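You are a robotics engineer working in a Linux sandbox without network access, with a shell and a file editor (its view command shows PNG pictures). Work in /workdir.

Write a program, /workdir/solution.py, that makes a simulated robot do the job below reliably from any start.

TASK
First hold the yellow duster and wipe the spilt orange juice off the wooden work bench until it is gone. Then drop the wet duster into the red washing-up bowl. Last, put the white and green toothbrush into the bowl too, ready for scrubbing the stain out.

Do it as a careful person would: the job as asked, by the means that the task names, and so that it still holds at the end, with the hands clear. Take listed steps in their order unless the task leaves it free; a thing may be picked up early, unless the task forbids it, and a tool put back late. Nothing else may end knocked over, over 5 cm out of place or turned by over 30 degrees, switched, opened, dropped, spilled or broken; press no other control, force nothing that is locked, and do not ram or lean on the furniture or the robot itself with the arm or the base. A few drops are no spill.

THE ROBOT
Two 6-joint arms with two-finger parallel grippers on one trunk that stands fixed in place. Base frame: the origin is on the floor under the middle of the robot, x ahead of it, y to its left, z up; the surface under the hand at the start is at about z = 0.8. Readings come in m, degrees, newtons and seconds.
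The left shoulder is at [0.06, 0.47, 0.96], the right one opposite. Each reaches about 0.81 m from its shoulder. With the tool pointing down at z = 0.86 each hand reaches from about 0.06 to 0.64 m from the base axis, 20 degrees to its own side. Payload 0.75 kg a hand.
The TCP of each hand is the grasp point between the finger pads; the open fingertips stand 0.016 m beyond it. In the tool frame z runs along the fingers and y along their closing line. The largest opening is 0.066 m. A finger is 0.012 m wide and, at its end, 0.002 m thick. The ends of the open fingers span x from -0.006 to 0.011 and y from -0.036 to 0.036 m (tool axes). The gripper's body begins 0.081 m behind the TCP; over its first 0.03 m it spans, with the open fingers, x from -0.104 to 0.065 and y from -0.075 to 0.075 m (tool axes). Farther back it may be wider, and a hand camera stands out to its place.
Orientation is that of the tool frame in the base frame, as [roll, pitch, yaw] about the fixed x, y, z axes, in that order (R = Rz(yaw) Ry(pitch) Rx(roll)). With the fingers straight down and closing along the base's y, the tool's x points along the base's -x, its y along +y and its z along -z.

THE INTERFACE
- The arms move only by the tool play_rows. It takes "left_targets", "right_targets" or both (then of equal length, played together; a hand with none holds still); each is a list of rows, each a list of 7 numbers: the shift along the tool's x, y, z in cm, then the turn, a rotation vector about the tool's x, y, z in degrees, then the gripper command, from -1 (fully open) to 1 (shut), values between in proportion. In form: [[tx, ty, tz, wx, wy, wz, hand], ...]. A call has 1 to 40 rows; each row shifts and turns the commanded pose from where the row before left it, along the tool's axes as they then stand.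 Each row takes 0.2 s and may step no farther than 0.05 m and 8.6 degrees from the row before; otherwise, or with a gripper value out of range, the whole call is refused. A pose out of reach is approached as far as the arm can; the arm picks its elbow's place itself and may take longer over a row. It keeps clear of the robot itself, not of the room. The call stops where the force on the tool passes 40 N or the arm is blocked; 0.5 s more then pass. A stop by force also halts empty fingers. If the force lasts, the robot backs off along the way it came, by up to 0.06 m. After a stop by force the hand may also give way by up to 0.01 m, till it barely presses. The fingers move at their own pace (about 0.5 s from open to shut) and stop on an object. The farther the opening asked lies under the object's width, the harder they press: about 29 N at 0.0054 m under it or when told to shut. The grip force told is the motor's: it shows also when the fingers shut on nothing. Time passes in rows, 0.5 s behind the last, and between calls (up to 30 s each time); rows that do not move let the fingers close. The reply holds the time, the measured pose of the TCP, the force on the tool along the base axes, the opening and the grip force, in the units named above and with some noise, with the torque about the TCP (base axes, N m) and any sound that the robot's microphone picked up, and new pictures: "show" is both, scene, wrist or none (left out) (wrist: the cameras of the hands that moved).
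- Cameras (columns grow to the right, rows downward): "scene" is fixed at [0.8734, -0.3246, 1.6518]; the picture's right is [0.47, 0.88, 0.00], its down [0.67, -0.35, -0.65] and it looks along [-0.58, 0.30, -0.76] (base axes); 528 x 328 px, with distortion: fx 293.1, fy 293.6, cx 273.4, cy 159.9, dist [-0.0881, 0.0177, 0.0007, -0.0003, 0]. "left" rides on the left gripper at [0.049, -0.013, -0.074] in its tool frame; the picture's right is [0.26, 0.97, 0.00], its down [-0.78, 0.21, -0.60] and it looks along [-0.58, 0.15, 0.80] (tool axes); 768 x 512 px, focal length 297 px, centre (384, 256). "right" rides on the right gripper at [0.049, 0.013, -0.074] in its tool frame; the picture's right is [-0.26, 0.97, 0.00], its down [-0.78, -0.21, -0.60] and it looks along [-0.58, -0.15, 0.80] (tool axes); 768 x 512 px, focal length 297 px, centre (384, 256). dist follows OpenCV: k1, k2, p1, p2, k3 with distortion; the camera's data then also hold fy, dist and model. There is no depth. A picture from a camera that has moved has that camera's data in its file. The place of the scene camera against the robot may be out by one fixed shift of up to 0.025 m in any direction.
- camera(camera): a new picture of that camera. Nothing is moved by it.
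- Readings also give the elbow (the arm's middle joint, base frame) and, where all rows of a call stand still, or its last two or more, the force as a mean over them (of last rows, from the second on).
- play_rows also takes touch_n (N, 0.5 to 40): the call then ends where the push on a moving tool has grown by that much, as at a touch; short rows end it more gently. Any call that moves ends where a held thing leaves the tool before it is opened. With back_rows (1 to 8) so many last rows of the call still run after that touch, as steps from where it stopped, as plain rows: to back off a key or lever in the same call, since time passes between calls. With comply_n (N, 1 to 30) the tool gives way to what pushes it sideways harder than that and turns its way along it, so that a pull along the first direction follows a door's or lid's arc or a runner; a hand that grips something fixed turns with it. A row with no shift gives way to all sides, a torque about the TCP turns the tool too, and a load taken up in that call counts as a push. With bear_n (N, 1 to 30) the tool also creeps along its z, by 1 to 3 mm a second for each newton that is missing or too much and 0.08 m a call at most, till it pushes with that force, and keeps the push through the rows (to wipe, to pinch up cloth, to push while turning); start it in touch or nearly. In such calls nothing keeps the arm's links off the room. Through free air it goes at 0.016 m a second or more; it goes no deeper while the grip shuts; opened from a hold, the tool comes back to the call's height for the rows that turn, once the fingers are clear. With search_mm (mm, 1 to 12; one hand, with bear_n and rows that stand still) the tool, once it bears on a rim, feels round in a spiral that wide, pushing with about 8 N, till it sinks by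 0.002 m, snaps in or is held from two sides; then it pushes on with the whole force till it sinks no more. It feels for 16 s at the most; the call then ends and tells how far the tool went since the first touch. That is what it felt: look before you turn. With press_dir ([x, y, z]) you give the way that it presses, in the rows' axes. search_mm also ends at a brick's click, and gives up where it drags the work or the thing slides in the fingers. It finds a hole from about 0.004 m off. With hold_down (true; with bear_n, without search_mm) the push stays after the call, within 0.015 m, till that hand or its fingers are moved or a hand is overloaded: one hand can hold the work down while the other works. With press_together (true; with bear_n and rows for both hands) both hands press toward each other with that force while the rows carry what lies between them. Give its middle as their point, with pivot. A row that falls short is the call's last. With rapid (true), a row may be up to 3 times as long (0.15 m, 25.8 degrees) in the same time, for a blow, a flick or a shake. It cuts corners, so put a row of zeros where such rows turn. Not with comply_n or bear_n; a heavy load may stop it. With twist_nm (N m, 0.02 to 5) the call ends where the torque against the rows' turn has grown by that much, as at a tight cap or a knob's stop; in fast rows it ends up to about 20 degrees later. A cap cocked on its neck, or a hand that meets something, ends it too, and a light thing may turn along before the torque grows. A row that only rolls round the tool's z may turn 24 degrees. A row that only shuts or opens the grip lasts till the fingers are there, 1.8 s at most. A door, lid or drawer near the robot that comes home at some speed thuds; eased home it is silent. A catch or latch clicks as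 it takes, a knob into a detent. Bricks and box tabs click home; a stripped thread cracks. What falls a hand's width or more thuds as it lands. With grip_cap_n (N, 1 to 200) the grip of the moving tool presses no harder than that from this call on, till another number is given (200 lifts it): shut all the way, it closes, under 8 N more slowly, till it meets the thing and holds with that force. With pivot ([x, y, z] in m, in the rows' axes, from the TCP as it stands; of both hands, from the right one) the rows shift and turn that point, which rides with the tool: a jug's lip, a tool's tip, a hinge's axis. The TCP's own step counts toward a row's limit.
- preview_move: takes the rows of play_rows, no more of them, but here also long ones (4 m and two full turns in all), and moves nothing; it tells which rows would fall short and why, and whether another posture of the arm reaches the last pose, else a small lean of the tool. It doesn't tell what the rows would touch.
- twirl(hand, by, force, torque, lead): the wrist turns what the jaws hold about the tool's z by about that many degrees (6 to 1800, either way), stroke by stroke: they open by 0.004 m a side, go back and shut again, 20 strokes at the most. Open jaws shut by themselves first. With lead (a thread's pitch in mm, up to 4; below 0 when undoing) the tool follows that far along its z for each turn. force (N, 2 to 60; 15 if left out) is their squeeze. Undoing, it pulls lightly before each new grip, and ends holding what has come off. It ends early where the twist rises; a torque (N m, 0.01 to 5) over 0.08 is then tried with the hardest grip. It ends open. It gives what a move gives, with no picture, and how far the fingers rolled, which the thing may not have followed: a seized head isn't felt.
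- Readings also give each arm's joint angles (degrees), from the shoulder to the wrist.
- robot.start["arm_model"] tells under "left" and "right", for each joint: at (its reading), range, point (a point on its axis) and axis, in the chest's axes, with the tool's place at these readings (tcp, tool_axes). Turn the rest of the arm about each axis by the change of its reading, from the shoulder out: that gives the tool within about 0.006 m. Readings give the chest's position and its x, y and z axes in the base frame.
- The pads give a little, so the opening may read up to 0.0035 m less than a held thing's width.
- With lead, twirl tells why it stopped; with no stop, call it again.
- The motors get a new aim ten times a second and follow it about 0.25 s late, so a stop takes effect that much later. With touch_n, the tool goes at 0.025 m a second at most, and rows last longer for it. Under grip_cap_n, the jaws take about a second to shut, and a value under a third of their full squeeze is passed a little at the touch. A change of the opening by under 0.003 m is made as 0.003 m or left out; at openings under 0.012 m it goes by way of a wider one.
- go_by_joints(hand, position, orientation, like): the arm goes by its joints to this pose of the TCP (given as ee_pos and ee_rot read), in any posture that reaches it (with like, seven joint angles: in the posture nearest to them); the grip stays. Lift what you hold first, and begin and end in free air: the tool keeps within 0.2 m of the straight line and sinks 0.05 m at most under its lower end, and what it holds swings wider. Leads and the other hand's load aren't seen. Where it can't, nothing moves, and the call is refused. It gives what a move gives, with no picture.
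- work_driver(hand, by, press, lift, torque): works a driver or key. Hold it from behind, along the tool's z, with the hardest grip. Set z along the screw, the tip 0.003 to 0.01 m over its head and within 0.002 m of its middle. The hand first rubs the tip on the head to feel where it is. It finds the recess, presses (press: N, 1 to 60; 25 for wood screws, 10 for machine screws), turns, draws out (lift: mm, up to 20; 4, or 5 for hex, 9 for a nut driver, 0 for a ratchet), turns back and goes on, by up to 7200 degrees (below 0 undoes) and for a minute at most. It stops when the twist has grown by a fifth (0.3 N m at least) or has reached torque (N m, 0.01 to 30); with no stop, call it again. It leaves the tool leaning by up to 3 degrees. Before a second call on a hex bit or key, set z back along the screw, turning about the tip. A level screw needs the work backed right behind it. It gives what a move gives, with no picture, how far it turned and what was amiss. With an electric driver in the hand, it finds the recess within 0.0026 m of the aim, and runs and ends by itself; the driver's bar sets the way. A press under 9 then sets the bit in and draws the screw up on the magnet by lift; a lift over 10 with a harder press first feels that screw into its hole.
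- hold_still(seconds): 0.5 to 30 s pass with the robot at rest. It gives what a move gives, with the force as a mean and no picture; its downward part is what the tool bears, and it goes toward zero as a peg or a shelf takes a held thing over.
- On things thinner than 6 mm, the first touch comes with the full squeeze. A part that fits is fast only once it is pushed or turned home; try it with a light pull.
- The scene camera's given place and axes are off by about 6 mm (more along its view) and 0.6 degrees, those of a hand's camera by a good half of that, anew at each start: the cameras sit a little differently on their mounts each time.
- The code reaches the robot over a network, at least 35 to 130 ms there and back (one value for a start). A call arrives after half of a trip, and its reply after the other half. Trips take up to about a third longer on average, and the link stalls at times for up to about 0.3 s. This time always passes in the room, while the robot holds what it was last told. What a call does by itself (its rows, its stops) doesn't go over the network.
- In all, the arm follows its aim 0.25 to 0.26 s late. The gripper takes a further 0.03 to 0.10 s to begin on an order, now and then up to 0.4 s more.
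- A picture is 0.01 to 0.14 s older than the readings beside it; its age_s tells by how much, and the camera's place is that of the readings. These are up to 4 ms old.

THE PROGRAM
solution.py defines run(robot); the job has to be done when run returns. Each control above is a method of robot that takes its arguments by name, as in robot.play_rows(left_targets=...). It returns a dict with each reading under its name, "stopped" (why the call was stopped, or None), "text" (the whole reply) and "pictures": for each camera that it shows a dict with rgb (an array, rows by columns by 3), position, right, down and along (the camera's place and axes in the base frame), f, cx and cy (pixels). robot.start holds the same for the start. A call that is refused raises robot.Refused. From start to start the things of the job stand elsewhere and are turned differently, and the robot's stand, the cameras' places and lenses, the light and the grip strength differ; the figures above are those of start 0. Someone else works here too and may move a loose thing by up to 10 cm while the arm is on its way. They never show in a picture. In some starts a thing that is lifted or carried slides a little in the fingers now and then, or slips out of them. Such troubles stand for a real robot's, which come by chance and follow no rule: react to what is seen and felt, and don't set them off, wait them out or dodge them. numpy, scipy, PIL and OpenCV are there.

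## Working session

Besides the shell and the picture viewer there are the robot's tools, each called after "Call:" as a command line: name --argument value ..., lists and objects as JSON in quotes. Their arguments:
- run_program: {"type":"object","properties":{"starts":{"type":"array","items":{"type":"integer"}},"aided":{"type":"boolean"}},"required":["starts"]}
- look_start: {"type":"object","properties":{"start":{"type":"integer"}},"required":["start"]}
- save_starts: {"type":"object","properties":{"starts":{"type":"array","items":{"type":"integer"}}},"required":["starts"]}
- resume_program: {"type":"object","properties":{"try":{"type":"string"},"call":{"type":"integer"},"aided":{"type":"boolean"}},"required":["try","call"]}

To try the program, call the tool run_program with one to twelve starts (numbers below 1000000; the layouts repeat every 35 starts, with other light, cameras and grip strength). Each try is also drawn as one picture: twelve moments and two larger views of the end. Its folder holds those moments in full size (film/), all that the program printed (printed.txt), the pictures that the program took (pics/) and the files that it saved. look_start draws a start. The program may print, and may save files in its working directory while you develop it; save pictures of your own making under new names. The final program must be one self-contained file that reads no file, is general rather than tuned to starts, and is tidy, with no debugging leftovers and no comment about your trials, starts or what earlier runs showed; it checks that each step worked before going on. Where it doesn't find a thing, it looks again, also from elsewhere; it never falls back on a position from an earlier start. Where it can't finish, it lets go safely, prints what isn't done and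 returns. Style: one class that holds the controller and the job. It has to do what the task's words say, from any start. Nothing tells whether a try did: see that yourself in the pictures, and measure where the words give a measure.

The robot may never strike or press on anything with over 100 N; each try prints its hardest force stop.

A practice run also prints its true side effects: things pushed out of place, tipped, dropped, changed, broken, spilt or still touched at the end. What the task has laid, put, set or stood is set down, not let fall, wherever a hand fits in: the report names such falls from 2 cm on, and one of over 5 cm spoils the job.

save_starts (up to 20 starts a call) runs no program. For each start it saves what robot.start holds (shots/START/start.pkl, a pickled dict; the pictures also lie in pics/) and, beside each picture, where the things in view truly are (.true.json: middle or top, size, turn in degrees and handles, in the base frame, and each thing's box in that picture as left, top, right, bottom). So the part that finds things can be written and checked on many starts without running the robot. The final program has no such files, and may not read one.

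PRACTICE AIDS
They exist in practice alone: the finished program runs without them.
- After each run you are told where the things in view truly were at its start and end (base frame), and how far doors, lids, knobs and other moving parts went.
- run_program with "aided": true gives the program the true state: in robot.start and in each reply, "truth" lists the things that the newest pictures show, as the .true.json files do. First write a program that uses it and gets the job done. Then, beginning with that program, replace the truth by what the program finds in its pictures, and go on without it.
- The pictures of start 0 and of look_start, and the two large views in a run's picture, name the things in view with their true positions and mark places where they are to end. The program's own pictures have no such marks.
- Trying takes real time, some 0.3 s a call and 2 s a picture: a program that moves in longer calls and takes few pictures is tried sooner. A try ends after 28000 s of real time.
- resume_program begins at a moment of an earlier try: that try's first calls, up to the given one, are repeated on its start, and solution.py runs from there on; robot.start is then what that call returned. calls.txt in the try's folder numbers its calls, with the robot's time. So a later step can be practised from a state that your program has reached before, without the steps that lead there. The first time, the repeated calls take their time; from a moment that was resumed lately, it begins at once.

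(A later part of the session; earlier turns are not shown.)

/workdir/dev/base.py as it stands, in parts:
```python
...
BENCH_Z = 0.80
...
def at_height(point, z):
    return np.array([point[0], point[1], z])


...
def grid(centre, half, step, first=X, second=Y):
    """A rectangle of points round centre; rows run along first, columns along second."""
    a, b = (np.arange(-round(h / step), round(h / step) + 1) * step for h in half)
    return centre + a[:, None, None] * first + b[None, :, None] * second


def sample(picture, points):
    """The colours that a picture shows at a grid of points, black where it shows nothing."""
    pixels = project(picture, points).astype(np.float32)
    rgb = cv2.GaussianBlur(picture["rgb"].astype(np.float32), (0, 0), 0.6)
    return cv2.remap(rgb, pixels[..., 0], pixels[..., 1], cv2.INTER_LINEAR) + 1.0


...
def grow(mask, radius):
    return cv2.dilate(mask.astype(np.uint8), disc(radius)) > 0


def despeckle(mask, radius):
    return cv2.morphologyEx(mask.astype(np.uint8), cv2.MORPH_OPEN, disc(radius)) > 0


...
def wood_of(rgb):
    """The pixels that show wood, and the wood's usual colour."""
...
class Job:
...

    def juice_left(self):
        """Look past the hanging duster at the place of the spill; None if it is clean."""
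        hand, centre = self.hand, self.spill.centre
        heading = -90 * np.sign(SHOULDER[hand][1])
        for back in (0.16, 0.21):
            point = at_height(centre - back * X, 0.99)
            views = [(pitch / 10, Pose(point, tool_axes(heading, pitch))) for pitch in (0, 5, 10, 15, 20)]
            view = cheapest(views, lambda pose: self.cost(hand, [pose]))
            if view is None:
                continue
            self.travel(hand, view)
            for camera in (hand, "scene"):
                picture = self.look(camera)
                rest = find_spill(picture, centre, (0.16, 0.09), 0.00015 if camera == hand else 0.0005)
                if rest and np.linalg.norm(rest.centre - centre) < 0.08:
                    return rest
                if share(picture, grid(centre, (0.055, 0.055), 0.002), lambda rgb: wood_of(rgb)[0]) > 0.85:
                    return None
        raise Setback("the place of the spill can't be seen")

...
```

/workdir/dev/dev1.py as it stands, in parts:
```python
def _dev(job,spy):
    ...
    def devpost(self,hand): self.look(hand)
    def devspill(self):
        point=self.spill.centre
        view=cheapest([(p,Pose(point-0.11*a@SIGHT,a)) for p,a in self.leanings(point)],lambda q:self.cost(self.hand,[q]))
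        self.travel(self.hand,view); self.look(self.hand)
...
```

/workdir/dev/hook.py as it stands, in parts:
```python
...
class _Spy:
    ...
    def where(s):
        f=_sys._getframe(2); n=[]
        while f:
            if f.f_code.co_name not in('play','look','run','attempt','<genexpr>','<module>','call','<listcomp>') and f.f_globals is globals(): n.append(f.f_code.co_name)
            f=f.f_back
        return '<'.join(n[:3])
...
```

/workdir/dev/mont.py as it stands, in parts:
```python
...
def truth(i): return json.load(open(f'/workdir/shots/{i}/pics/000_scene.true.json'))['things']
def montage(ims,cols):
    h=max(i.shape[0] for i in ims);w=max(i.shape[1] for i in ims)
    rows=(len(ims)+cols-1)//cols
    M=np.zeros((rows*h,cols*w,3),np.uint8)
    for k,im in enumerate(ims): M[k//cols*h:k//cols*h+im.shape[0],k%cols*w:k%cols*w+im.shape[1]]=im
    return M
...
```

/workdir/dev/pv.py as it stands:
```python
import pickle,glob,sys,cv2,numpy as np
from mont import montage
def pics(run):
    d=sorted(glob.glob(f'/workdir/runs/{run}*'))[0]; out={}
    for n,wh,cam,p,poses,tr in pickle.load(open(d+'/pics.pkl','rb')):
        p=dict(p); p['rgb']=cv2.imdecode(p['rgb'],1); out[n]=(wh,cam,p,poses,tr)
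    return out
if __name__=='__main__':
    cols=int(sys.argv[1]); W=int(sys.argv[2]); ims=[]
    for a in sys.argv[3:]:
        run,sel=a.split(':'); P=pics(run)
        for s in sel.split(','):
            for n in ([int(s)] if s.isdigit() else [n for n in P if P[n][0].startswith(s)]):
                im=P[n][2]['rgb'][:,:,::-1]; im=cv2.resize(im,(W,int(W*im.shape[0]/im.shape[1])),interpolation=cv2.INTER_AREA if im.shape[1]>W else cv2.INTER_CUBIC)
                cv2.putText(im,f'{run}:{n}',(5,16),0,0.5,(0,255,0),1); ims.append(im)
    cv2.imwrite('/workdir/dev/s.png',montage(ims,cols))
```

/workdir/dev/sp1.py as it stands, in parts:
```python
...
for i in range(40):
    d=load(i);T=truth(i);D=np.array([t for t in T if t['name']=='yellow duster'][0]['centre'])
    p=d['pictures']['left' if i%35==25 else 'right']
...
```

View /workdir/dev/s.png

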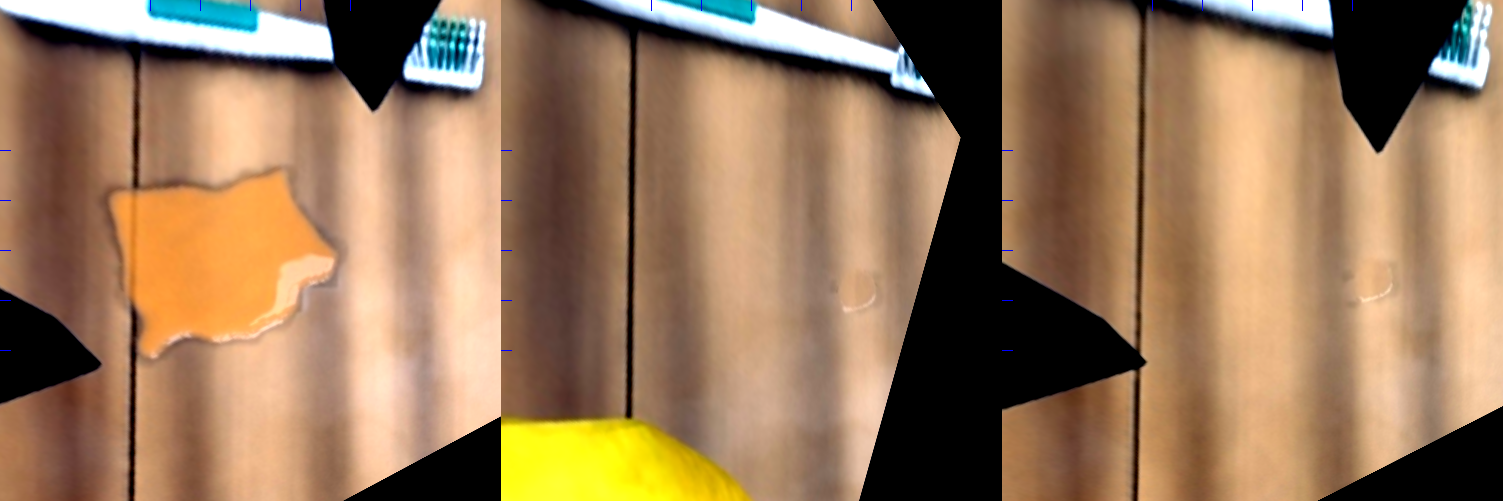

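```bash
cd /workdir/dev; cat > sm.py <<'E'
from base import *
from pv import *
import glob,sys
def edges(picture,centre,half):
    step=0.001
    points=grid(at_height(centre,BENCH_Z),half,step)
    rgb=sample(picture,points)
    wood=~despeckle(~wood_of(rgb)[0],3)
    bare=~grow(~wood,9)
    light=cv2.GaussianBlur(np.log(rgb.sum(-1)),(0,0),sigmaX=1.6,sigmaY=0.8)
    light=light-ndimage.median_filter(light,(13,1))*1.0
    along,across=np.gradient(cv2.GaussianBlur(np.log(rgb.sum(-1)),(0,0),1.0))
    e=np.abs(light)-0.5*ndimage.maximum_filter(np.abs(across),5)
    noise=light[bare].std() if bare.any() else 0
    return rgb,np.where(bare,e,0),noise
ims=[]
for d in sorted(glob.glob('/workdir/runs/*/pics.pkl')):
    run=d.split('/')[3]
    if len(sys.argv)>1 and not run.startswith(tuple(sys.argv[1:])): continue
    P=pics(run); i=int(run.split('start')[1])
    D=np.array([t for t in __import__('mont').truth(i%35) if t['name']=='yellow duster'][0]['centre']); S=at_height(D+[0.238,-0.012,0],0.8)
    for n in P:
        if P[n][0].startswith(('juice_left','devspill')) and P[n][1]!='scene':
            rgb,e,noise=edges(P[n][2],S,(0.08,0.08))
            m=np.median(rgb,axis=(0,1)); im=np.clip((rgb-m)*2+m*0.9,0,255).astype(np.uint8)[::-1,::-1,::-1]
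            E=np.clip(e[::-1,::-1]*255/0.03,0,255).astype(np.uint8)
            im=np.vstack([im,np.dstack([E]*3)]).copy(); cv2.putText(im,f'{i}:{n} {e.max():.3f} {noise:.4f}',(2,175),0,0.38,(0,255,0),1); ims.append(im)
cv2.imwrite('s.png',montage(ims,9))
E
python sm.py
```

```text
(no output)
```

View /workdir/dev/s.png

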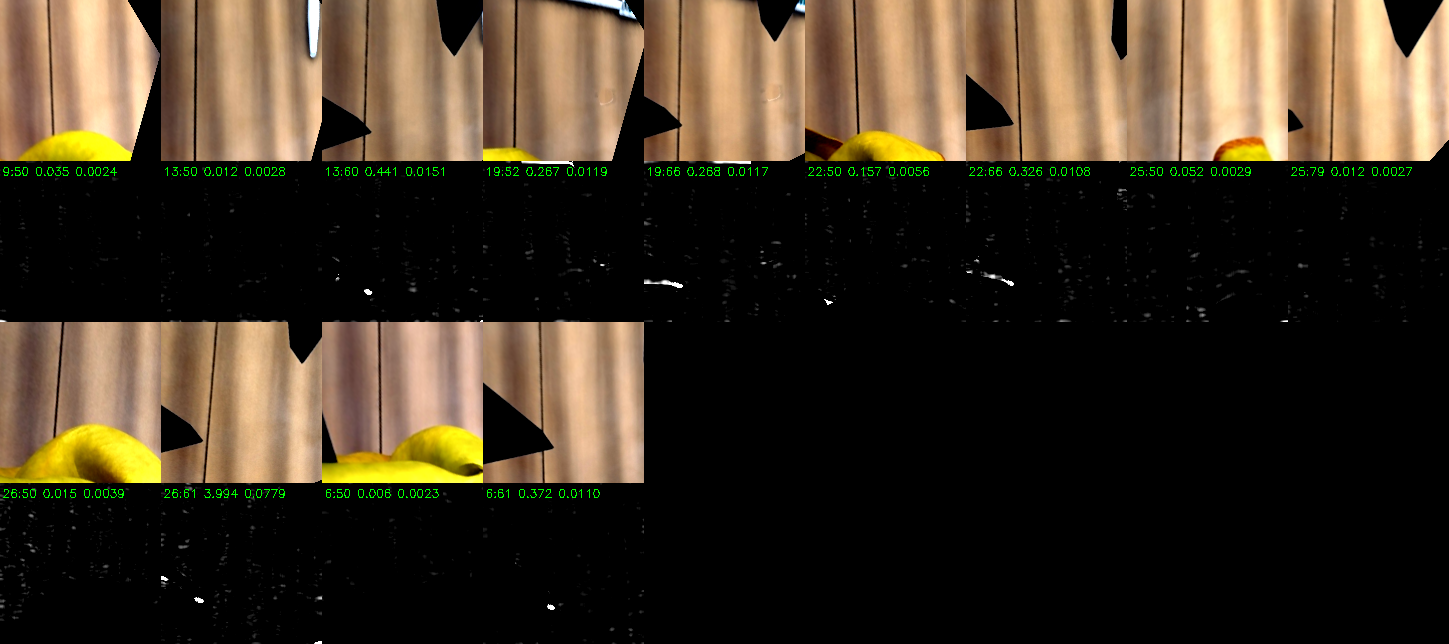

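```bash
cd /workdir/dev; cat p1_vision.py
```

```text
"""Wipe up the juice with the duster, drop it in the bowl, lay the toothbrush in after it."""
from collections import namedtuple
from contextlib import suppress
from itertools import chain, product

import cv2
import numpy as np
from scipy import ndimage
from scipy.optimize import least_squares
from scipy.spatial.transform import Rotation

X, Y, Z = np.eye(3)

# The things of the job (m). Outlines are half length, half width and corner radius.
BENCH_Z = 0.80
BOWL_HEIGHT, BOWL_LIP, BOWL_FLOOR = 0.15, 0.022, 0.007
BOWL_RIM, BOWL_FOOT = np.array([0.182, 0.162, 0.09]), np.array([0.14, 0.12, 0.075])
RIM_Z = BENCH_Z + BOWL_HEIGHT
BRUSH_LENGTH, BRUSH_Z = 0.178, BENCH_Z + 0.006
DUSTER_Z, DUSTER_HANG = BENCH_Z + 0.02, 0.16

# The robot (m, degrees). PAD, SIGHT and a held thing's points are in the tool frame.
SHOULDER = {"left": np.array([0.06, 0.47, 0.96]), "right": np.array([0.06, -0.47, 0.96])}
OTHER = {"left": "right", "right": "left"}
UPPER_ARM, FOREARM, HAND_LENGTH = 0.3059, 0.300, 0.1997
JOINT_RANGE = np.array([[-120, -60, 30, -165, 12, -165], [120, 79, 155, 165, 120, 165]])
PAD, SIGHT = np.array([0.003, 0.0, 0.011]), np.array([-0.34, 0.0, 0.94])
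FULL_OPENING = 0.066

Pose = namedtuple("Pose", "position axes")
Grasp = namedtuple("Grasp", "offset pitch roll skew")
Bowl = namedtuple("Bowl", "centre yaw")
Brush = namedtuple("Brush", "centre axis")
Patch = namedtuple("Patch", "centre points area")


# ---------------------------------------------------------------- geometry

def rot(axis, degrees):
    return Rotation.from_rotvec(np.asarray(axis, float) * np.radians(degrees)).as_matrix()


def unit(vector):
    return vector / np.linalg.norm(vector)


def azimuth(vector):
    return np.degrees(np.arctan2(vector[1], vector[0]))


def at_height(point, z):
    return np.array([point[0], point[1], z])


def ramp(value, low, high):
    return np.clip((value - low) / (high - low), 0.0, 1.0)


def outline(size, z):
    """Points round a rectangle with rounded corners."""
    a, b, radius = size
    turn = np.concatenate([np.linspace(0, np.pi / 2, 10) + k * np.pi / 2 for k in range(4)])
    sx, sy = np.repeat([[1, -1, -1, 1], [1, 1, -1, -1]], 10, axis=1)
    return np.c_[sx * (a - radius) + radius * np.cos(turn),
                 sy * (b - radius) + radius * np.sin(turn), np.full(40, z)]


def beyond_wall(bowl, points):
    """How far points lie outside the bowl's outer wall at their own height; negative within."""
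    local = (np.atleast_2d(points) - bowl.centre) @ rot(Z, bowl.yaw)
    size = BOWL_FOOT + ramp(local[:, 2:], 0.0, BOWL_HEIGHT - 0.02) * (BOWL_RIM - BOWL_FOOT)
    over = np.abs(local[:, :2]) - size[:, :2] + size[:, 2:]
    return np.linalg.norm(np.maximum(over, 0), axis=1) + np.minimum(over.max(1), 0) - size[:, 2]


# ------------------------------------------------------------------ vision

def project(picture, points):
    """Pixels of base-frame points; those behind the camera land far outside the picture."""
    axes = np.array([picture["right"], picture["down"], picture["along"]], float)
    local = (np.asarray(points) - np.asarray(picture["position"])) @ axes.T
    depth = np.maximum(local[..., 2], 1e-3)
    x, y = np.clip(local[..., 0] / depth, -2, 2), np.clip(local[..., 1] / depth, -2, 2)
    if picture.get("dist") is not None:
        k1, k2, p1, p2, k3 = picture["dist"]
        r2 = np.minimum(x * x + y * y, 1.6)
        gain = 1 + k1 * r2 + k2 * r2 ** 2 + k3 * r2 ** 3
        x, y = (x * gain + 2 * p1 * x * y + p2 * (r2 + 2 * x * x),
                y * gain + p1 * (r2 + 2 * y * y) + 2 * p2 * x * y)
    return np.stack([picture["cx"] + picture["f"] * x,
                     picture["cy"] + picture.get("fy", picture["f"]) * y], axis=-1)


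def grid(centre, half, step, first=X, second=Y):
    """A rectangle of points round centre; rows run along first, columns along second."""
    a, b = (np.arange(-round(h / step), round(h / step) + 1) * step for h in half)
    return centre + a[:, None, None] * first + b[None, :, None] * second


def sample(picture, points):
    """The colours that a picture shows at a grid of points, black where it shows nothing."""
    pixels = project(picture, points).astype(np.float32)
    rgb = cv2.GaussianBlur(picture["rgb"].astype(np.float32), (0, 0), 0.6)
    return cv2.remap(rgb, pixels[..., 0], pixels[..., 1], cv2.INTER_LINEAR) + 1.0


def disc(radius):
    return cv2.getStructuringElement(cv2.MORPH_ELLIPSE, (2 * radius + 1, 2 * radius + 1))


def grow(mask, radius):
    return cv2.dilate(mask.astype(np.uint8), disc(radius)) > 0


def despeckle(mask, radius):
    return cv2.morphologyEx(mask.astype(np.uint8), cv2.MORPH_OPEN, disc(radius)) > 0


def blobs(mask, gap=0):
    """The connected parts of a mask, largest first; parts under two gaps apart count as one."""
    labels, count = ndimage.label(grow(mask, gap))
    sizes = np.bincount(labels[mask], minlength=count + 1)[1:]
    return [mask & (labels == k + 1) for k in np.argsort(-sizes)[:8]]


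def hull(mask):
    filled = np.zeros(mask.shape, np.uint8)
    if mask.any():
        cv2.fillConvexPoly(filled, cv2.convexHull(cv2.findNonZero(mask.astype(np.uint8))), 1)
    return filled > 0


def warmth(rgb):
    """Saturation toward the warm colours, and their hue from 0 (red) to 1 (yellow)."""
    r, g, b = np.moveaxis(rgb, -1, 0)
    return (r - b) / r, (g - b) / np.maximum(r - b, 1.0)


def is_red(rgb):
    saturation, hue = warmth(rgb)
    return (rgb[..., 0] > 45) & (rgb[..., 1] < 0.76 * rgb[..., 0]) & (saturation > 0.2) & (hue < 0.2)


def is_yellow(rgb):
    saturation, hue = warmth(rgb)
    return (rgb[..., 0] > 60) & (saturation * hue > 0.48) & (hue > 0.62) & (hue < 1.25)


def wood_of(rgb):
    """The pixels that show wood, and the wood's usual colour."""
    saturation, hue = warmth(rgb)
    brown = (rgb[..., 0] > 45) & (hue > 0.28) & (hue < 0.9) & ~is_yellow(rgb)
    sure = brown & (saturation > 0.3)
    if sure.sum() < 200:
        return sure, np.array([200.0, 150.0, 100.0])
    usual = np.percentile(saturation[sure], 60)
    wood = brown & (saturation > 0.66 * usual)
    return wood, np.median(rgb[wood], axis=0)


def brush_colours(rgb, wood_colour):
    """How much each pixel looks like the toothbrush (white or green), and like its green alone."""
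    r, g, b = np.moveaxis(rgb, -1, 0)
    wood_saturation = warmth(wood_colour)[0]
    white = (ramp(warmth(rgb)[0] / wood_saturation, 0.7, 0.35)
             * ramp(rgb.min(-1) / wood_colour[0], 0.55, 0.75))
    green = ramp((np.minimum(g, 1.15 * b) - r) / g, 0.1, 0.22) * ramp(g / wood_colour[1], 0.4, 0.55)
    return np.maximum(white, green), green


def find_bowl(picture, guess=None):
    """Fit the bowl's outline to the largest red shape; None if too little of it agrees."""
    rgb = cv2.GaussianBlur(picture["rgb"].astype(np.float32), (0, 0), 0.7) + 1.0
    parts = blobs(despeckle(is_red(rgb), 1), gap=6)
    if not parts or parts[0].sum() < 800:
        return None
    pixels = cv2.convexHull(cv2.findNonZero(parts[0].astype(np.uint8)))[:, 0]
    turn = np.linspace(0, 2 * np.pi, 60, endpoint=False)
    normals = np.array([np.cos(turn), np.sin(turn)])
    extent, outermost = (pixels @ normals).max(0), pixels[(pixels @ normals).argmax(0)]
    framed = ((outermost > 1) & (outermost < np.array(rgb.shape[1::-1]) - 2)).all(1)
    shape = np.vstack([outline(BOWL_RIM, BOWL_HEIGHT), outline(BOWL_RIM, BOWL_HEIGHT - 0.014),
                       outline(BOWL_FOOT, 0.005)])

    def misfit(pose):
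        model = shape @ rot(Z, 100 * pose[3]).T + pose[:3] + BENCH_Z * Z
        gap = (project(picture, model) @ normals).max(0) - extent - 0.5
        return np.where(framed | (gap < 0), gap, 0.0)

    def cost(pose):
        gap = misfit(pose)      # an arm may hide a part of the bowl, but nothing makes it larger
        return np.r_[np.where(gap > 0, np.sqrt(np.log1p(gap ** 2)), np.maximum(gap, -30)), pose[2] / 0.006]

    if guess is None:
        x, y = (outermost.mean(0) - [picture["cx"], picture["cy"]]) / picture["f"]
        ray = picture["along"] + x * np.asarray(picture["right"]) + y * np.asarray(picture["down"])
        middle = picture["position"] + ray * (BENCH_Z + 0.1 - picture["position"][2]) / ray[2]
    else:
        middle = guess.centre
    fits = [least_squares(cost, [*middle[:2], 0.0, yaw], loss="soft_l1", x_scale=[1, 1, 1, 5], max_nfev=30)
            for yaw in (0.0, 0.45, 0.9, 1.35)]
    pose = min(fits, key=lambda fit: fit.cost).x
    if (framed & (np.abs(misfit(pose)) < 1.8)).mean() < 0.55:
        return None
    return Bowl(at_height(pose, BENCH_Z), 100 * pose[3])


def as_patch(points, mask, step):
    return Patch(points[mask].mean(0), points[mask], mask.sum() * step ** 2)


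def find_duster(picture, centre, half, z=DUSTER_Z):
    """The largest yellow patch within a rectangle on a level plane."""
    step = 0.003
    points = grid(at_height(centre, z), half, step)
    parts = blobs(despeckle(is_yellow(sample(picture, points)), 1), gap=3)
    if not parts or parts[0].sum() * step ** 2 < 0.0012:
        return None
    return as_patch(points, ndimage.binary_fill_holes(parts[0]), step)


def bare_wood(rgb):
    """The wood that lies clear of everything on it, on a grid of 2 mm."""
    wood = wood_of(rgb)[0]
    wood = ~despeckle(~wood, 1)
    return wood & ~grow(~wood, 4) & ~grow(despeckle(is_yellow(rgb) | is_red(rgb), 2), 10)


def find_spill(picture, centre, half, least_area=0.0008):
    """The patch that is more orange than the wood is before and behind it along the grain."""
    step = 0.002
    points = grid(at_height(centre, BENCH_Z), half, step)
    rgb = sample(picture, points)
    bare = bare_wood(rgb)
    orange = cv2.GaussianBlur(np.log((rgb[..., 0] + 8) / (rgb[..., 2] + 8)), (0, 0), 1.5)
    excess = np.zeros_like(orange)
    for column in np.flatnonzero(bare.sum(0) > 45):
        rows = bare[:, column]
        line = orange[rows, column]
        excess[rows, column] = line - ndimage.median_filter(line, min(111, len(line) | 1), mode="reflect")
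    best, best_weight = None, 0.0
    for part in blobs(despeckle(excess > 0.06, 2), gap=2):
        rim = grow(part, 9) & ~grow(part, 4)
        strength = np.percentile(excess[part], 75) - max(0.0, np.median(excess[rim]))
        weight = excess[part].sum() * bare[rim].mean() ** 2
        if (part.sum() * step ** 2 > least_area and strength > 0.09 and bare[rim].mean() > 0.55
                and weight > best_weight):
            best, best_weight = part, weight
    return None if best is None else as_patch(points, best, step)


def find_brush(picture, centre, half):
    """The white and green bar with wood beside it, within a rectangle on the bench."""
    step = 0.003
    points = grid(at_height(centre, BRUSH_Z), half, step)
    rgb = sample(picture, points)
    wood, wood_colour = wood_of(rgb)
    bench = hull(despeckle(wood, 3))
    body, green = brush_colours(rgb, wood_colour)
    bowl = blobs(despeckle(is_red(rgb), 2), gap=3)
    body = body * grow(bench, 1) * (~hull(bowl[0]) if bowl else 1)
    layers = [layer.astype(np.float32) for layer in (body, wood, green * body)]
    offsets = grid(np.zeros(3), (0.105, 0.105), step)
    best = (0.0, None, None)
    for yaw in range(0, 180, 3):
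        along, across = (np.abs(offsets @ axis) for axis in rot(Z, yaw).T[:2])
        core = ramp(across, 0.005, 0.002) * (along < 0.085)
        flanks = ramp(np.abs(across - 0.016), 0.004, 0.002) * (along < 0.085)
        inside, beside, inlay = (
            cv2.filter2D(layer, -1, (kernel / kernel.sum()).astype(np.float32), borderType=cv2.BORDER_CONSTANT)
            for layer, kernel in zip(layers, (core, flanks, core * (along < 0.04))))
        score = inside * (beside + np.minimum(1.5 * inlay, 0.5))
        place = np.unravel_index(score.argmax(), score.shape)
        if score[place] > best[0]:
            best = (score[place], points[place], rot(Z, yaw) @ X)
    if best[0] < 0.45:
        return None
    traced = trace_brush(picture, Brush(*best[1:]), 0.01)
    return traced and traced[0]


def trace_brush(picture, guess, leeway):
    """Fit the toothbrush's centre line near a guess; also gives the length that is seen of it."""
    step, across = 0.001, np.cross(Z, guess.axis)
    points = grid(guess.centre, (0.13, leeway + 0.03), step, guess.axis, across)
    rgb = sample(picture, points)
    wood, wood_colour = wood_of(rgb)
    body = brush_colours(rgb, wood_colour)[0]
    blue = np.log(rgb[..., 2]) + 0.7 * body
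    blue = cv2.blur(blue.astype(np.float32), (3, 5))
    sides = [np.roll(blue, shift, axis=1) for shift in (-12, 12)]
    ridge = body * ramp(blue - np.maximum(*sides), 0.0, 0.5)
    ridge[:, :12] = ridge[:, -12:] = 0
    rows = np.arange(len(ridge)) - len(ridge) // 2
    columns = np.arange(ridge.shape[1]) - ridge.shape[1] // 2
    reach = round(leeway / step)
    lines = np.array(list(product(range(-reach, reach + 1), np.arange(-0.2, 0.201, 0.01))))
    track = np.clip(np.rint(lines[:, :1] + lines[:, 1:] * rows).astype(int) - columns[0], 0, len(columns) - 1)
    offset, slope = lines[cv2.blur(ridge, (7, 1))[np.arange(len(rows)), track].sum(1).argmax()]
    for _ in range(2):
        weight = ridge * (np.abs(columns - (offset + slope * rows)[:, None]) < 9)
        seen = ndimage.binary_closing(weight.sum(1) > 1.5, np.ones(25))
        runs, count = ndimage.label(seen)
        seen = runs == 1 + np.argmax(np.bincount(runs, minlength=2)[1:])
        used = seen & (weight.sum(1) > 1.5)
        if used.sum() < 40:
            return None
        middles = (weight[used] @ columns) / weight[used].sum(1)
        slope, offset = np.polyfit(rows[used], middles, 1)
    first, last = rows[seen][[0, -1]]
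    middle = (first + last) / 2
    centre = guess.centre + step * (middle * guess.axis + (offset + slope * middle) * across)
    return Brush(centre, unit(guess.axis + slope * across)), (last - first) * step


def share(picture, points, test):
    """The part of a grid of points at which the picture's colour passes a test."""
    return test(sample(picture, points)).mean()


def look_into_bowl(picture, bowl):
    """The colours seen through the level of the rim, their places and how far out they lie."""
    bowl = find_bowl(picture, bowl) or bowl
    points = grid(at_height(bowl.centre, RIM_Z), (0.22, 0.22), 0.002)
    return sample(picture, points), points, beyond_wall(bowl, points.reshape(-1, 3)).reshape(points.shape[:2])


def duster_in_bowl(picture, bowl):
    """Whether the duster shows in the bowl, and the points of the rim that it covers."""
    rgb, points, beyond = look_into_bowl(picture, bowl)
    saturation, hue = warmth(rgb)
    soaked = despeckle((saturation > 0.22) & (hue > 0.7) & (hue < 1.3) & (rgb[..., 0] > 50), 2)
    on_rim = despeckle(is_yellow(rgb), 1) & (beyond > -0.014) & (beyond < -0.002)
    return (soaked & (beyond < -BOWL_LIP)).sum() > 200, points[on_rim]


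def brush_in_bowl(picture, bowl):
    """Whether the toothbrush's green shows in the bowl."""
    rgb, _, beyond = look_into_bowl(picture, bowl)
    r, g, b = np.moveaxis(rgb, -1, 0)
    return ((np.minimum(g, 1.1 * b) > 1.06 * r) & (g > 60) & (g > b) & (beyond < -BOWL_LIP)).sum() > 5
```

```bash
cd /workdir/dev; cat p2_arm.py; cat build.sh hook.py dev1.py lg.sh pv.py
```

```text
# -------------------------------------------------------------------- arms

def tool_axes(heading, pitch=0.0, roll=0.0):
    """Fingers down, camera facing the heading; pitch swings the tips forward, roll to the left."""
    return rot(Z, heading) @ rot(X, roll) @ rot(Y, -pitch) @ np.diag([-1.0, 1.0, -1.0])


def tips_at(point, axes):
    """The pose that has the middle of the finger pads' ends at a point."""
    return Pose(point - axes @ PAD, axes)


def shifted(pose, shift):
    return Pose(pose.position + shift, pose.axes)


def drawn_back(pose, distance):
    return shifted(pose, -distance * pose.axes[:, 2])


def turn_between(start, end):
    """The rotation vector (degrees, tool axes) that leads from one pose to another."""
    return Rotation.from_matrix(start.axes.T @ end.axes).as_rotvec(degrees=True)


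def straight(start, end, step):
    """Poses along a straight line, at most one row apart."""
    shift, turn = end.position - start.position, turn_between(start, end)
    count = int(max(np.linalg.norm(shift) / step, np.linalg.norm(turn) / 8.5)) + 1
    return [Pose(start.position + shift * part, start.axes @ rot(turn, part))
            for part in np.arange(1, count + 1) / count]


def joints_at(hand, pose):
    """Swing, upper-arm pitch, elbow bend and the three wrist angles that give a pose."""
    wrist = drawn_back(pose, HAND_LENGTH).position - SHOULDER[hand]
    cosine = (wrist @ wrist - UPPER_ARM ** 2 - FOREARM ** 2) / (2 * UPPER_ARM * FOREARM)
    bend = np.arccos(np.clip(cosine, -1, 1))
    pitch = (np.arctan2(np.hypot(*wrist[:2]), wrist[2])
             - np.arctan2(FOREARM * np.sin(bend), UPPER_ARM + FOREARM * np.cos(bend)))
    rest = (rot(Z, azimuth(wrist)) @ rot(Y, np.degrees(pitch + bend))).T @ pose.axes
    return np.r_[azimuth(wrist), np.degrees([pitch, bend, np.arctan2(rest[1, 2], rest[0, 2]),
                                             np.arccos(np.clip(rest[2, 2], -1, 1)),
                                             np.arctan2(rest[2, 1], -rest[2, 0])])]


def pose_at(hand, joints):
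    upper = rot(Z, joints[0]) @ rot(Y, joints[1])
    lower = upper @ rot(Y, joints[2])
    axes = lower @ Rotation.from_euler("ZYZ", joints[3:], degrees=True).as_matrix()
    return Pose(SHOULDER[hand] + UPPER_ARM * upper[:, 2] + FOREARM * lower[:, 2] + HAND_LENGTH * axes[:, 2], axes)


def strain(hand, pose):
    """The cost of a pose for the arm: a stretched elbow or a straight wrist; infinite out of reach."""
    joints = joints_at(hand, pose)
    if (joints < JOINT_RANGE[0]).any() or (joints > JOINT_RANGE[1]).any():
        return np.inf
    return 3 * ramp(joints[2], 55, 30) ** 2 + 2 * ramp(joints[4], 30, 12) ** 2


def hand_points():
    """Points that fill the open fingers, the rail, the camera's mount and the wrist (tool frame)."""
    def block(x, y, z):
        return list(product(*(np.linspace(a, b, int((b - a) / 0.02) + 2) for a, b in (x, y, z))))

    fingers = [block((-x, x), (-y, y), (z, z))
               for x, y, z in np.linspace([0.011, 0.036, 0.016], [0.025, 0.065, -0.064], 5)]
    return np.vstack([*fingers, block((-0.035, 0.035), (-0.08, 0.08), (-0.12, -0.081)),
                      block((-0.108, 0.068), (-0.03, 0.03), (-0.12, -0.081)),
                      block((-0.04, 0.04), (-0.04, 0.04), (-0.2, -0.14))])


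def brush_points(grasp):
    """Points along a held toothbrush (tool frame)."""
    along = grasp.offset + np.linspace(-0.5, 0.5, 10) * BRUSH_LENGTH
    return PAD + along[:, None] * (rot(Y, grasp.pitch) @ -X)


def grasping(brush, grasp):
    """The pose that holds a toothbrush behind its middle, the longer part ahead of the fingers."""
    axes = tool_axes(azimuth(brush.axis) + grasp.skew, grasp.pitch, grasp.roll)
    return tips_at(brush.centre - grasp.offset * brush.axis, axes)


def off_bowl(bowl, points):
    """How near the points come to the bowl's wall, from inside, outside or above."""
    beside = np.abs(beyond_wall(bowl, points) + BOWL_LIP / 2) - BOWL_LIP / 2
    above = points[:, 2] - RIM_Z
    return np.where(above > 0, np.hypot(np.maximum(beside, 0), above), beside).min()


def off_brush(brush, point):
    """The level distance from a point to the toothbrush."""
    along = np.clip((point - brush.centre) @ brush.axis, -BRUSH_LENGTH / 2, BRUSH_LENGTH / 2)
    return np.linalg.norm((point - brush.centre - along * brush.axis)[:2])


def cheapest(options, cost, limit=np.inf):
    """Of (price, option) pairs the option with the least price plus cost, if that is under limit."""
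    best, least = None, limit
    for price, option in sorted(options, key=lambda pair: pair[0]):
        if price >= least:
            break
        total = price + cost(option)
        if total < least:
            best, least = option, total
    return best
#!/bin/bash
# build.sh final | dev [extra.py]
cd /workdir/dev
cat p1_vision.py p2_arm.py p3_job.py > base.py
if [ "$1" = final ]; then cp base.py ../solution.py; else cat base.py hook.py $2 > ../solution.py; fi
python -m py_compile ../solution.py && python -m pyflakes base.py 2>/dev/null; wc -l base.py


# ================= development hook (not part of the final program) =================
import pickle as _pk, time as _time, traceback as _tb, sys as _sys
class _Spy:
    def __init__(s, robot):
        s.r=robot; s.start=robot.start; s.Refused=robot.Refused; s.n=0; s.f=open('log.txt','w'); s.pics=[]; s.tr={}; s.job=None; s.last=robot.start; s.cpu=_time.process_time()
        s.note(robot.start)
    def note(s,o):
        out=''
        for t in o.get('truth') or []:
            if t['name'] in ('yellow duster','old toothbrush','washing up bowl'):
                v=(t['centre'],t.get('yaw'))
                if s.tr.get(t['name'])!=v: out+=f" {t['name'].split()[-1]}={v[0]},{v[1]}"
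                s.tr[t['name']]=v
        return out.replace(', ',',')
    def w(s,x): s.f.write(x+'\n'); s.f.flush()
    def where(s):
        f=_sys._getframe(2); n=[]
        while f:
            if f.f_code.co_name not in('play','look','run','attempt','<genexpr>','<module>','call','<listcomp>') and f.f_globals is globals(): n.append(f.f_code.co_name)
            f=f.f_back
        return '<'.join(n[:3])
    def __getattr__(s,name):
        def call(**k):
            s.n+=1; wh=s.where(); cpu=_time.process_time()-s.cpu
            try: o=getattr(s.r,name)(**k)
            except s.Refused as e:
                s.w(f'{s.n} {wh} {name} REFUSED {e}'); raise
            x=f'{s.n} {wh}'+(f' cpu{cpu:.1f}' if cpu>1.5 else '')
            if name=='camera':
                p=o['pictures'][k['camera']]; x+=' '+k['camera']
                s.pics.append((s.n,wh,k['camera'],{**p,'rgb':cv2.imencode('.jpg',p['rgb'],[1,97])[1]},{h:s.job.pose(h) for h in SHOULDER},dict(s.tr)))
                x+=s.note(o); s.pics[-1][5].update(s.tr)
            else:
                h=k.get('hand') or ('left' if 'left_targets' in k else 'right'); s.last=o
                x+=f" {h[0].upper()}{len(k.get(h+'_targets',[]))}{'b' if 'bear_n' in k else ''} t{o['time']} {np.round(np.array(o[h+'_ee_pos'])*1000).astype(int).tolist()} F{np.round(o[h+'_wrist_force']).astype(int).tolist()} w{o[h+'_width']*1000:.1f} q{np.round(np.array(o[h+'_joint angles'])[[0,1,3,4,5,6]]).astype(int).tolist()}".replace(', ',',')
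                extra=[l for l in o['text'].split('\n') if l and not l.startswith(('left_','right_','time','chest','taken','left joints allow','right joints allow'))]
                if o['stopped'] or extra: x+=f" STOP={o['stopped']} {extra}"
            s.w(x); s.cpu=_time.process_time(); return o
        return call
def _trace(spy,name):
    f=globals()[name]
    def g(*a,**k):
        r=f(*a,**k)
        def fm(v):
            if isinstance(v,Patch): return f'Patch({v.centre[:2].round(3)},{v.area*1e4:.0f}cm2)'
            if isinstance(v,Brush): return f'Brush({v.centre.round(3)},{azimuth(v.axis):.0f})'
            if isinstance(v,Bowl): return f'Bowl({v.centre[:2].round(3)},{v.yaw:.0f})'
            if isinstance(v,Pose): return f'Pose({v.position.round(3)},z{v.axes[:,2].round(2)},h{azimuth(v.axes[:,1])-90:.0f})'
            if isinstance(v,Grasp): return str(tuple(v))
            if isinstance(v,(tuple,list)): return '('+','.join(map(fm,v[:3]))+')'
            if isinstance(v,np.ndarray): return str(v.shape)
            return f'{v:.3g}' if isinstance(v,float) else str(v)
        if _sys._getframe(1).f_code.co_name not in('find_brush',): spy.w(f'      {name} -> {fm(r)}')
        return r
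    globals()[name]=g
    return f
def run(robot):
    spy=_Spy(robot); job=Job(spy); spy.job=job
    old={n:_trace(spy,n) for n in ('find_bowl','find_duster','find_spill','find_brush','trace_brush','cheapest','share','duster_in_bowl','brush_in_bowl')}
    import builtins
    globals()['print']=lambda *a: (builtins.print(f"[{spy.n} t{spy.last['time']}]",*a), spy.w('#### '+' '.join(map(str,a))))
    try:
        _dev(job,spy) if '_dev' in globals() else job.run()
    except Exception: builtins.print(_tb.format_exc())
    finally:
        globals().update(old); _pk.dump([(a,b,c,d,{h:tuple(v) for h,v in e.items()},f) for a,b,c,d,e,f in spy.pics],open('pics.pkl','wb'))

def _dev(job,spy):
    grip0,drop0=Job.grip,Job.drop_duster
    def grip(self,hand,opening,rows=1,bear=None):
        caller=_sys._getframe(1).f_code.co_name
        watch=opening==0 and caller in('pick','hand_over')
        if watch: devpre(self,hand)
        grip0(self,hand,opening,rows,bear)
        if watch: devpost(self,hand)
    def devpre(self,hand): self.look(hand)
    def devpost(self,hand): self.look(hand)
    def devspill(self):
        point=self.spill.centre
        view=cheapest([(p,Pose(point-0.11*a@SIGHT,a)) for p,a in self.leanings(point)],lambda q:self.cost(self.hand,[q]))
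        self.travel(self.hand,view); self.look(self.hand)
    def drop_duster(self):
        drop0(self); devspill(self)
    Job.grip,Job.drop_duster=grip,drop_duster
    try: job.run()
    finally: Job.grip,Job.drop_duster=grip0,drop0
#!/bin/bash
# lg.sh RUN from to
awk -v a=$2 -v b=$3 '/^[0-9]+ /{n=$1} n>=a&&n<=b' /workdir/runs/$1*/log.txt | sed 's/<wipe_up_juice//;s/<put_brush_in_bowl//;s/<drop_duster//;s/^ *//;s/  */ /g' | grep -v "${4:-^find_bowl}" | cut -c1-${5:-170}
import pickle,glob,sys,cv2,numpy as np
from mont import montage
def pics(run):
    d=sorted(glob.glob(f'/workdir/runs/{run}*'))[0]; out={}
    for n,wh,cam,p,poses,tr in pickle.load(open(d+'/pics.pkl','rb')):
        p=dict(p); p['rgb']=cv2.imdecode(p['rgb'],1); out[n]=(wh,cam,p,poses,tr)
    return out
if __name__=='__main__':
    cols=int(sys.argv[1]); W=int(sys.argv[2]); ims=[]
    for a in sys.argv[3:]:
        run,sel=a.split(':'); P=pics(run)
        for s in sel.split(','):
            for n in ([int(s)] if s.isdigit() else [n for n in P if P[n][0].startswith(s)]):
                im=P[n][2]['rgb'][:,:,::-1]; im=cv2.resize(im,(W,int(W*im.shape[0]/im.shape[1])),interpolation=cv2.INTER_AREA if im.shape[1]>W else cv2.INTER_CUBIC)
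                cv2.putText(im,f'{run}:{n}',(5,16),0,0.5,(0,255,0),1); ims.append(im)
    cv2.imwrite('/workdir/dev/s.png',montage(ims,cols))
```

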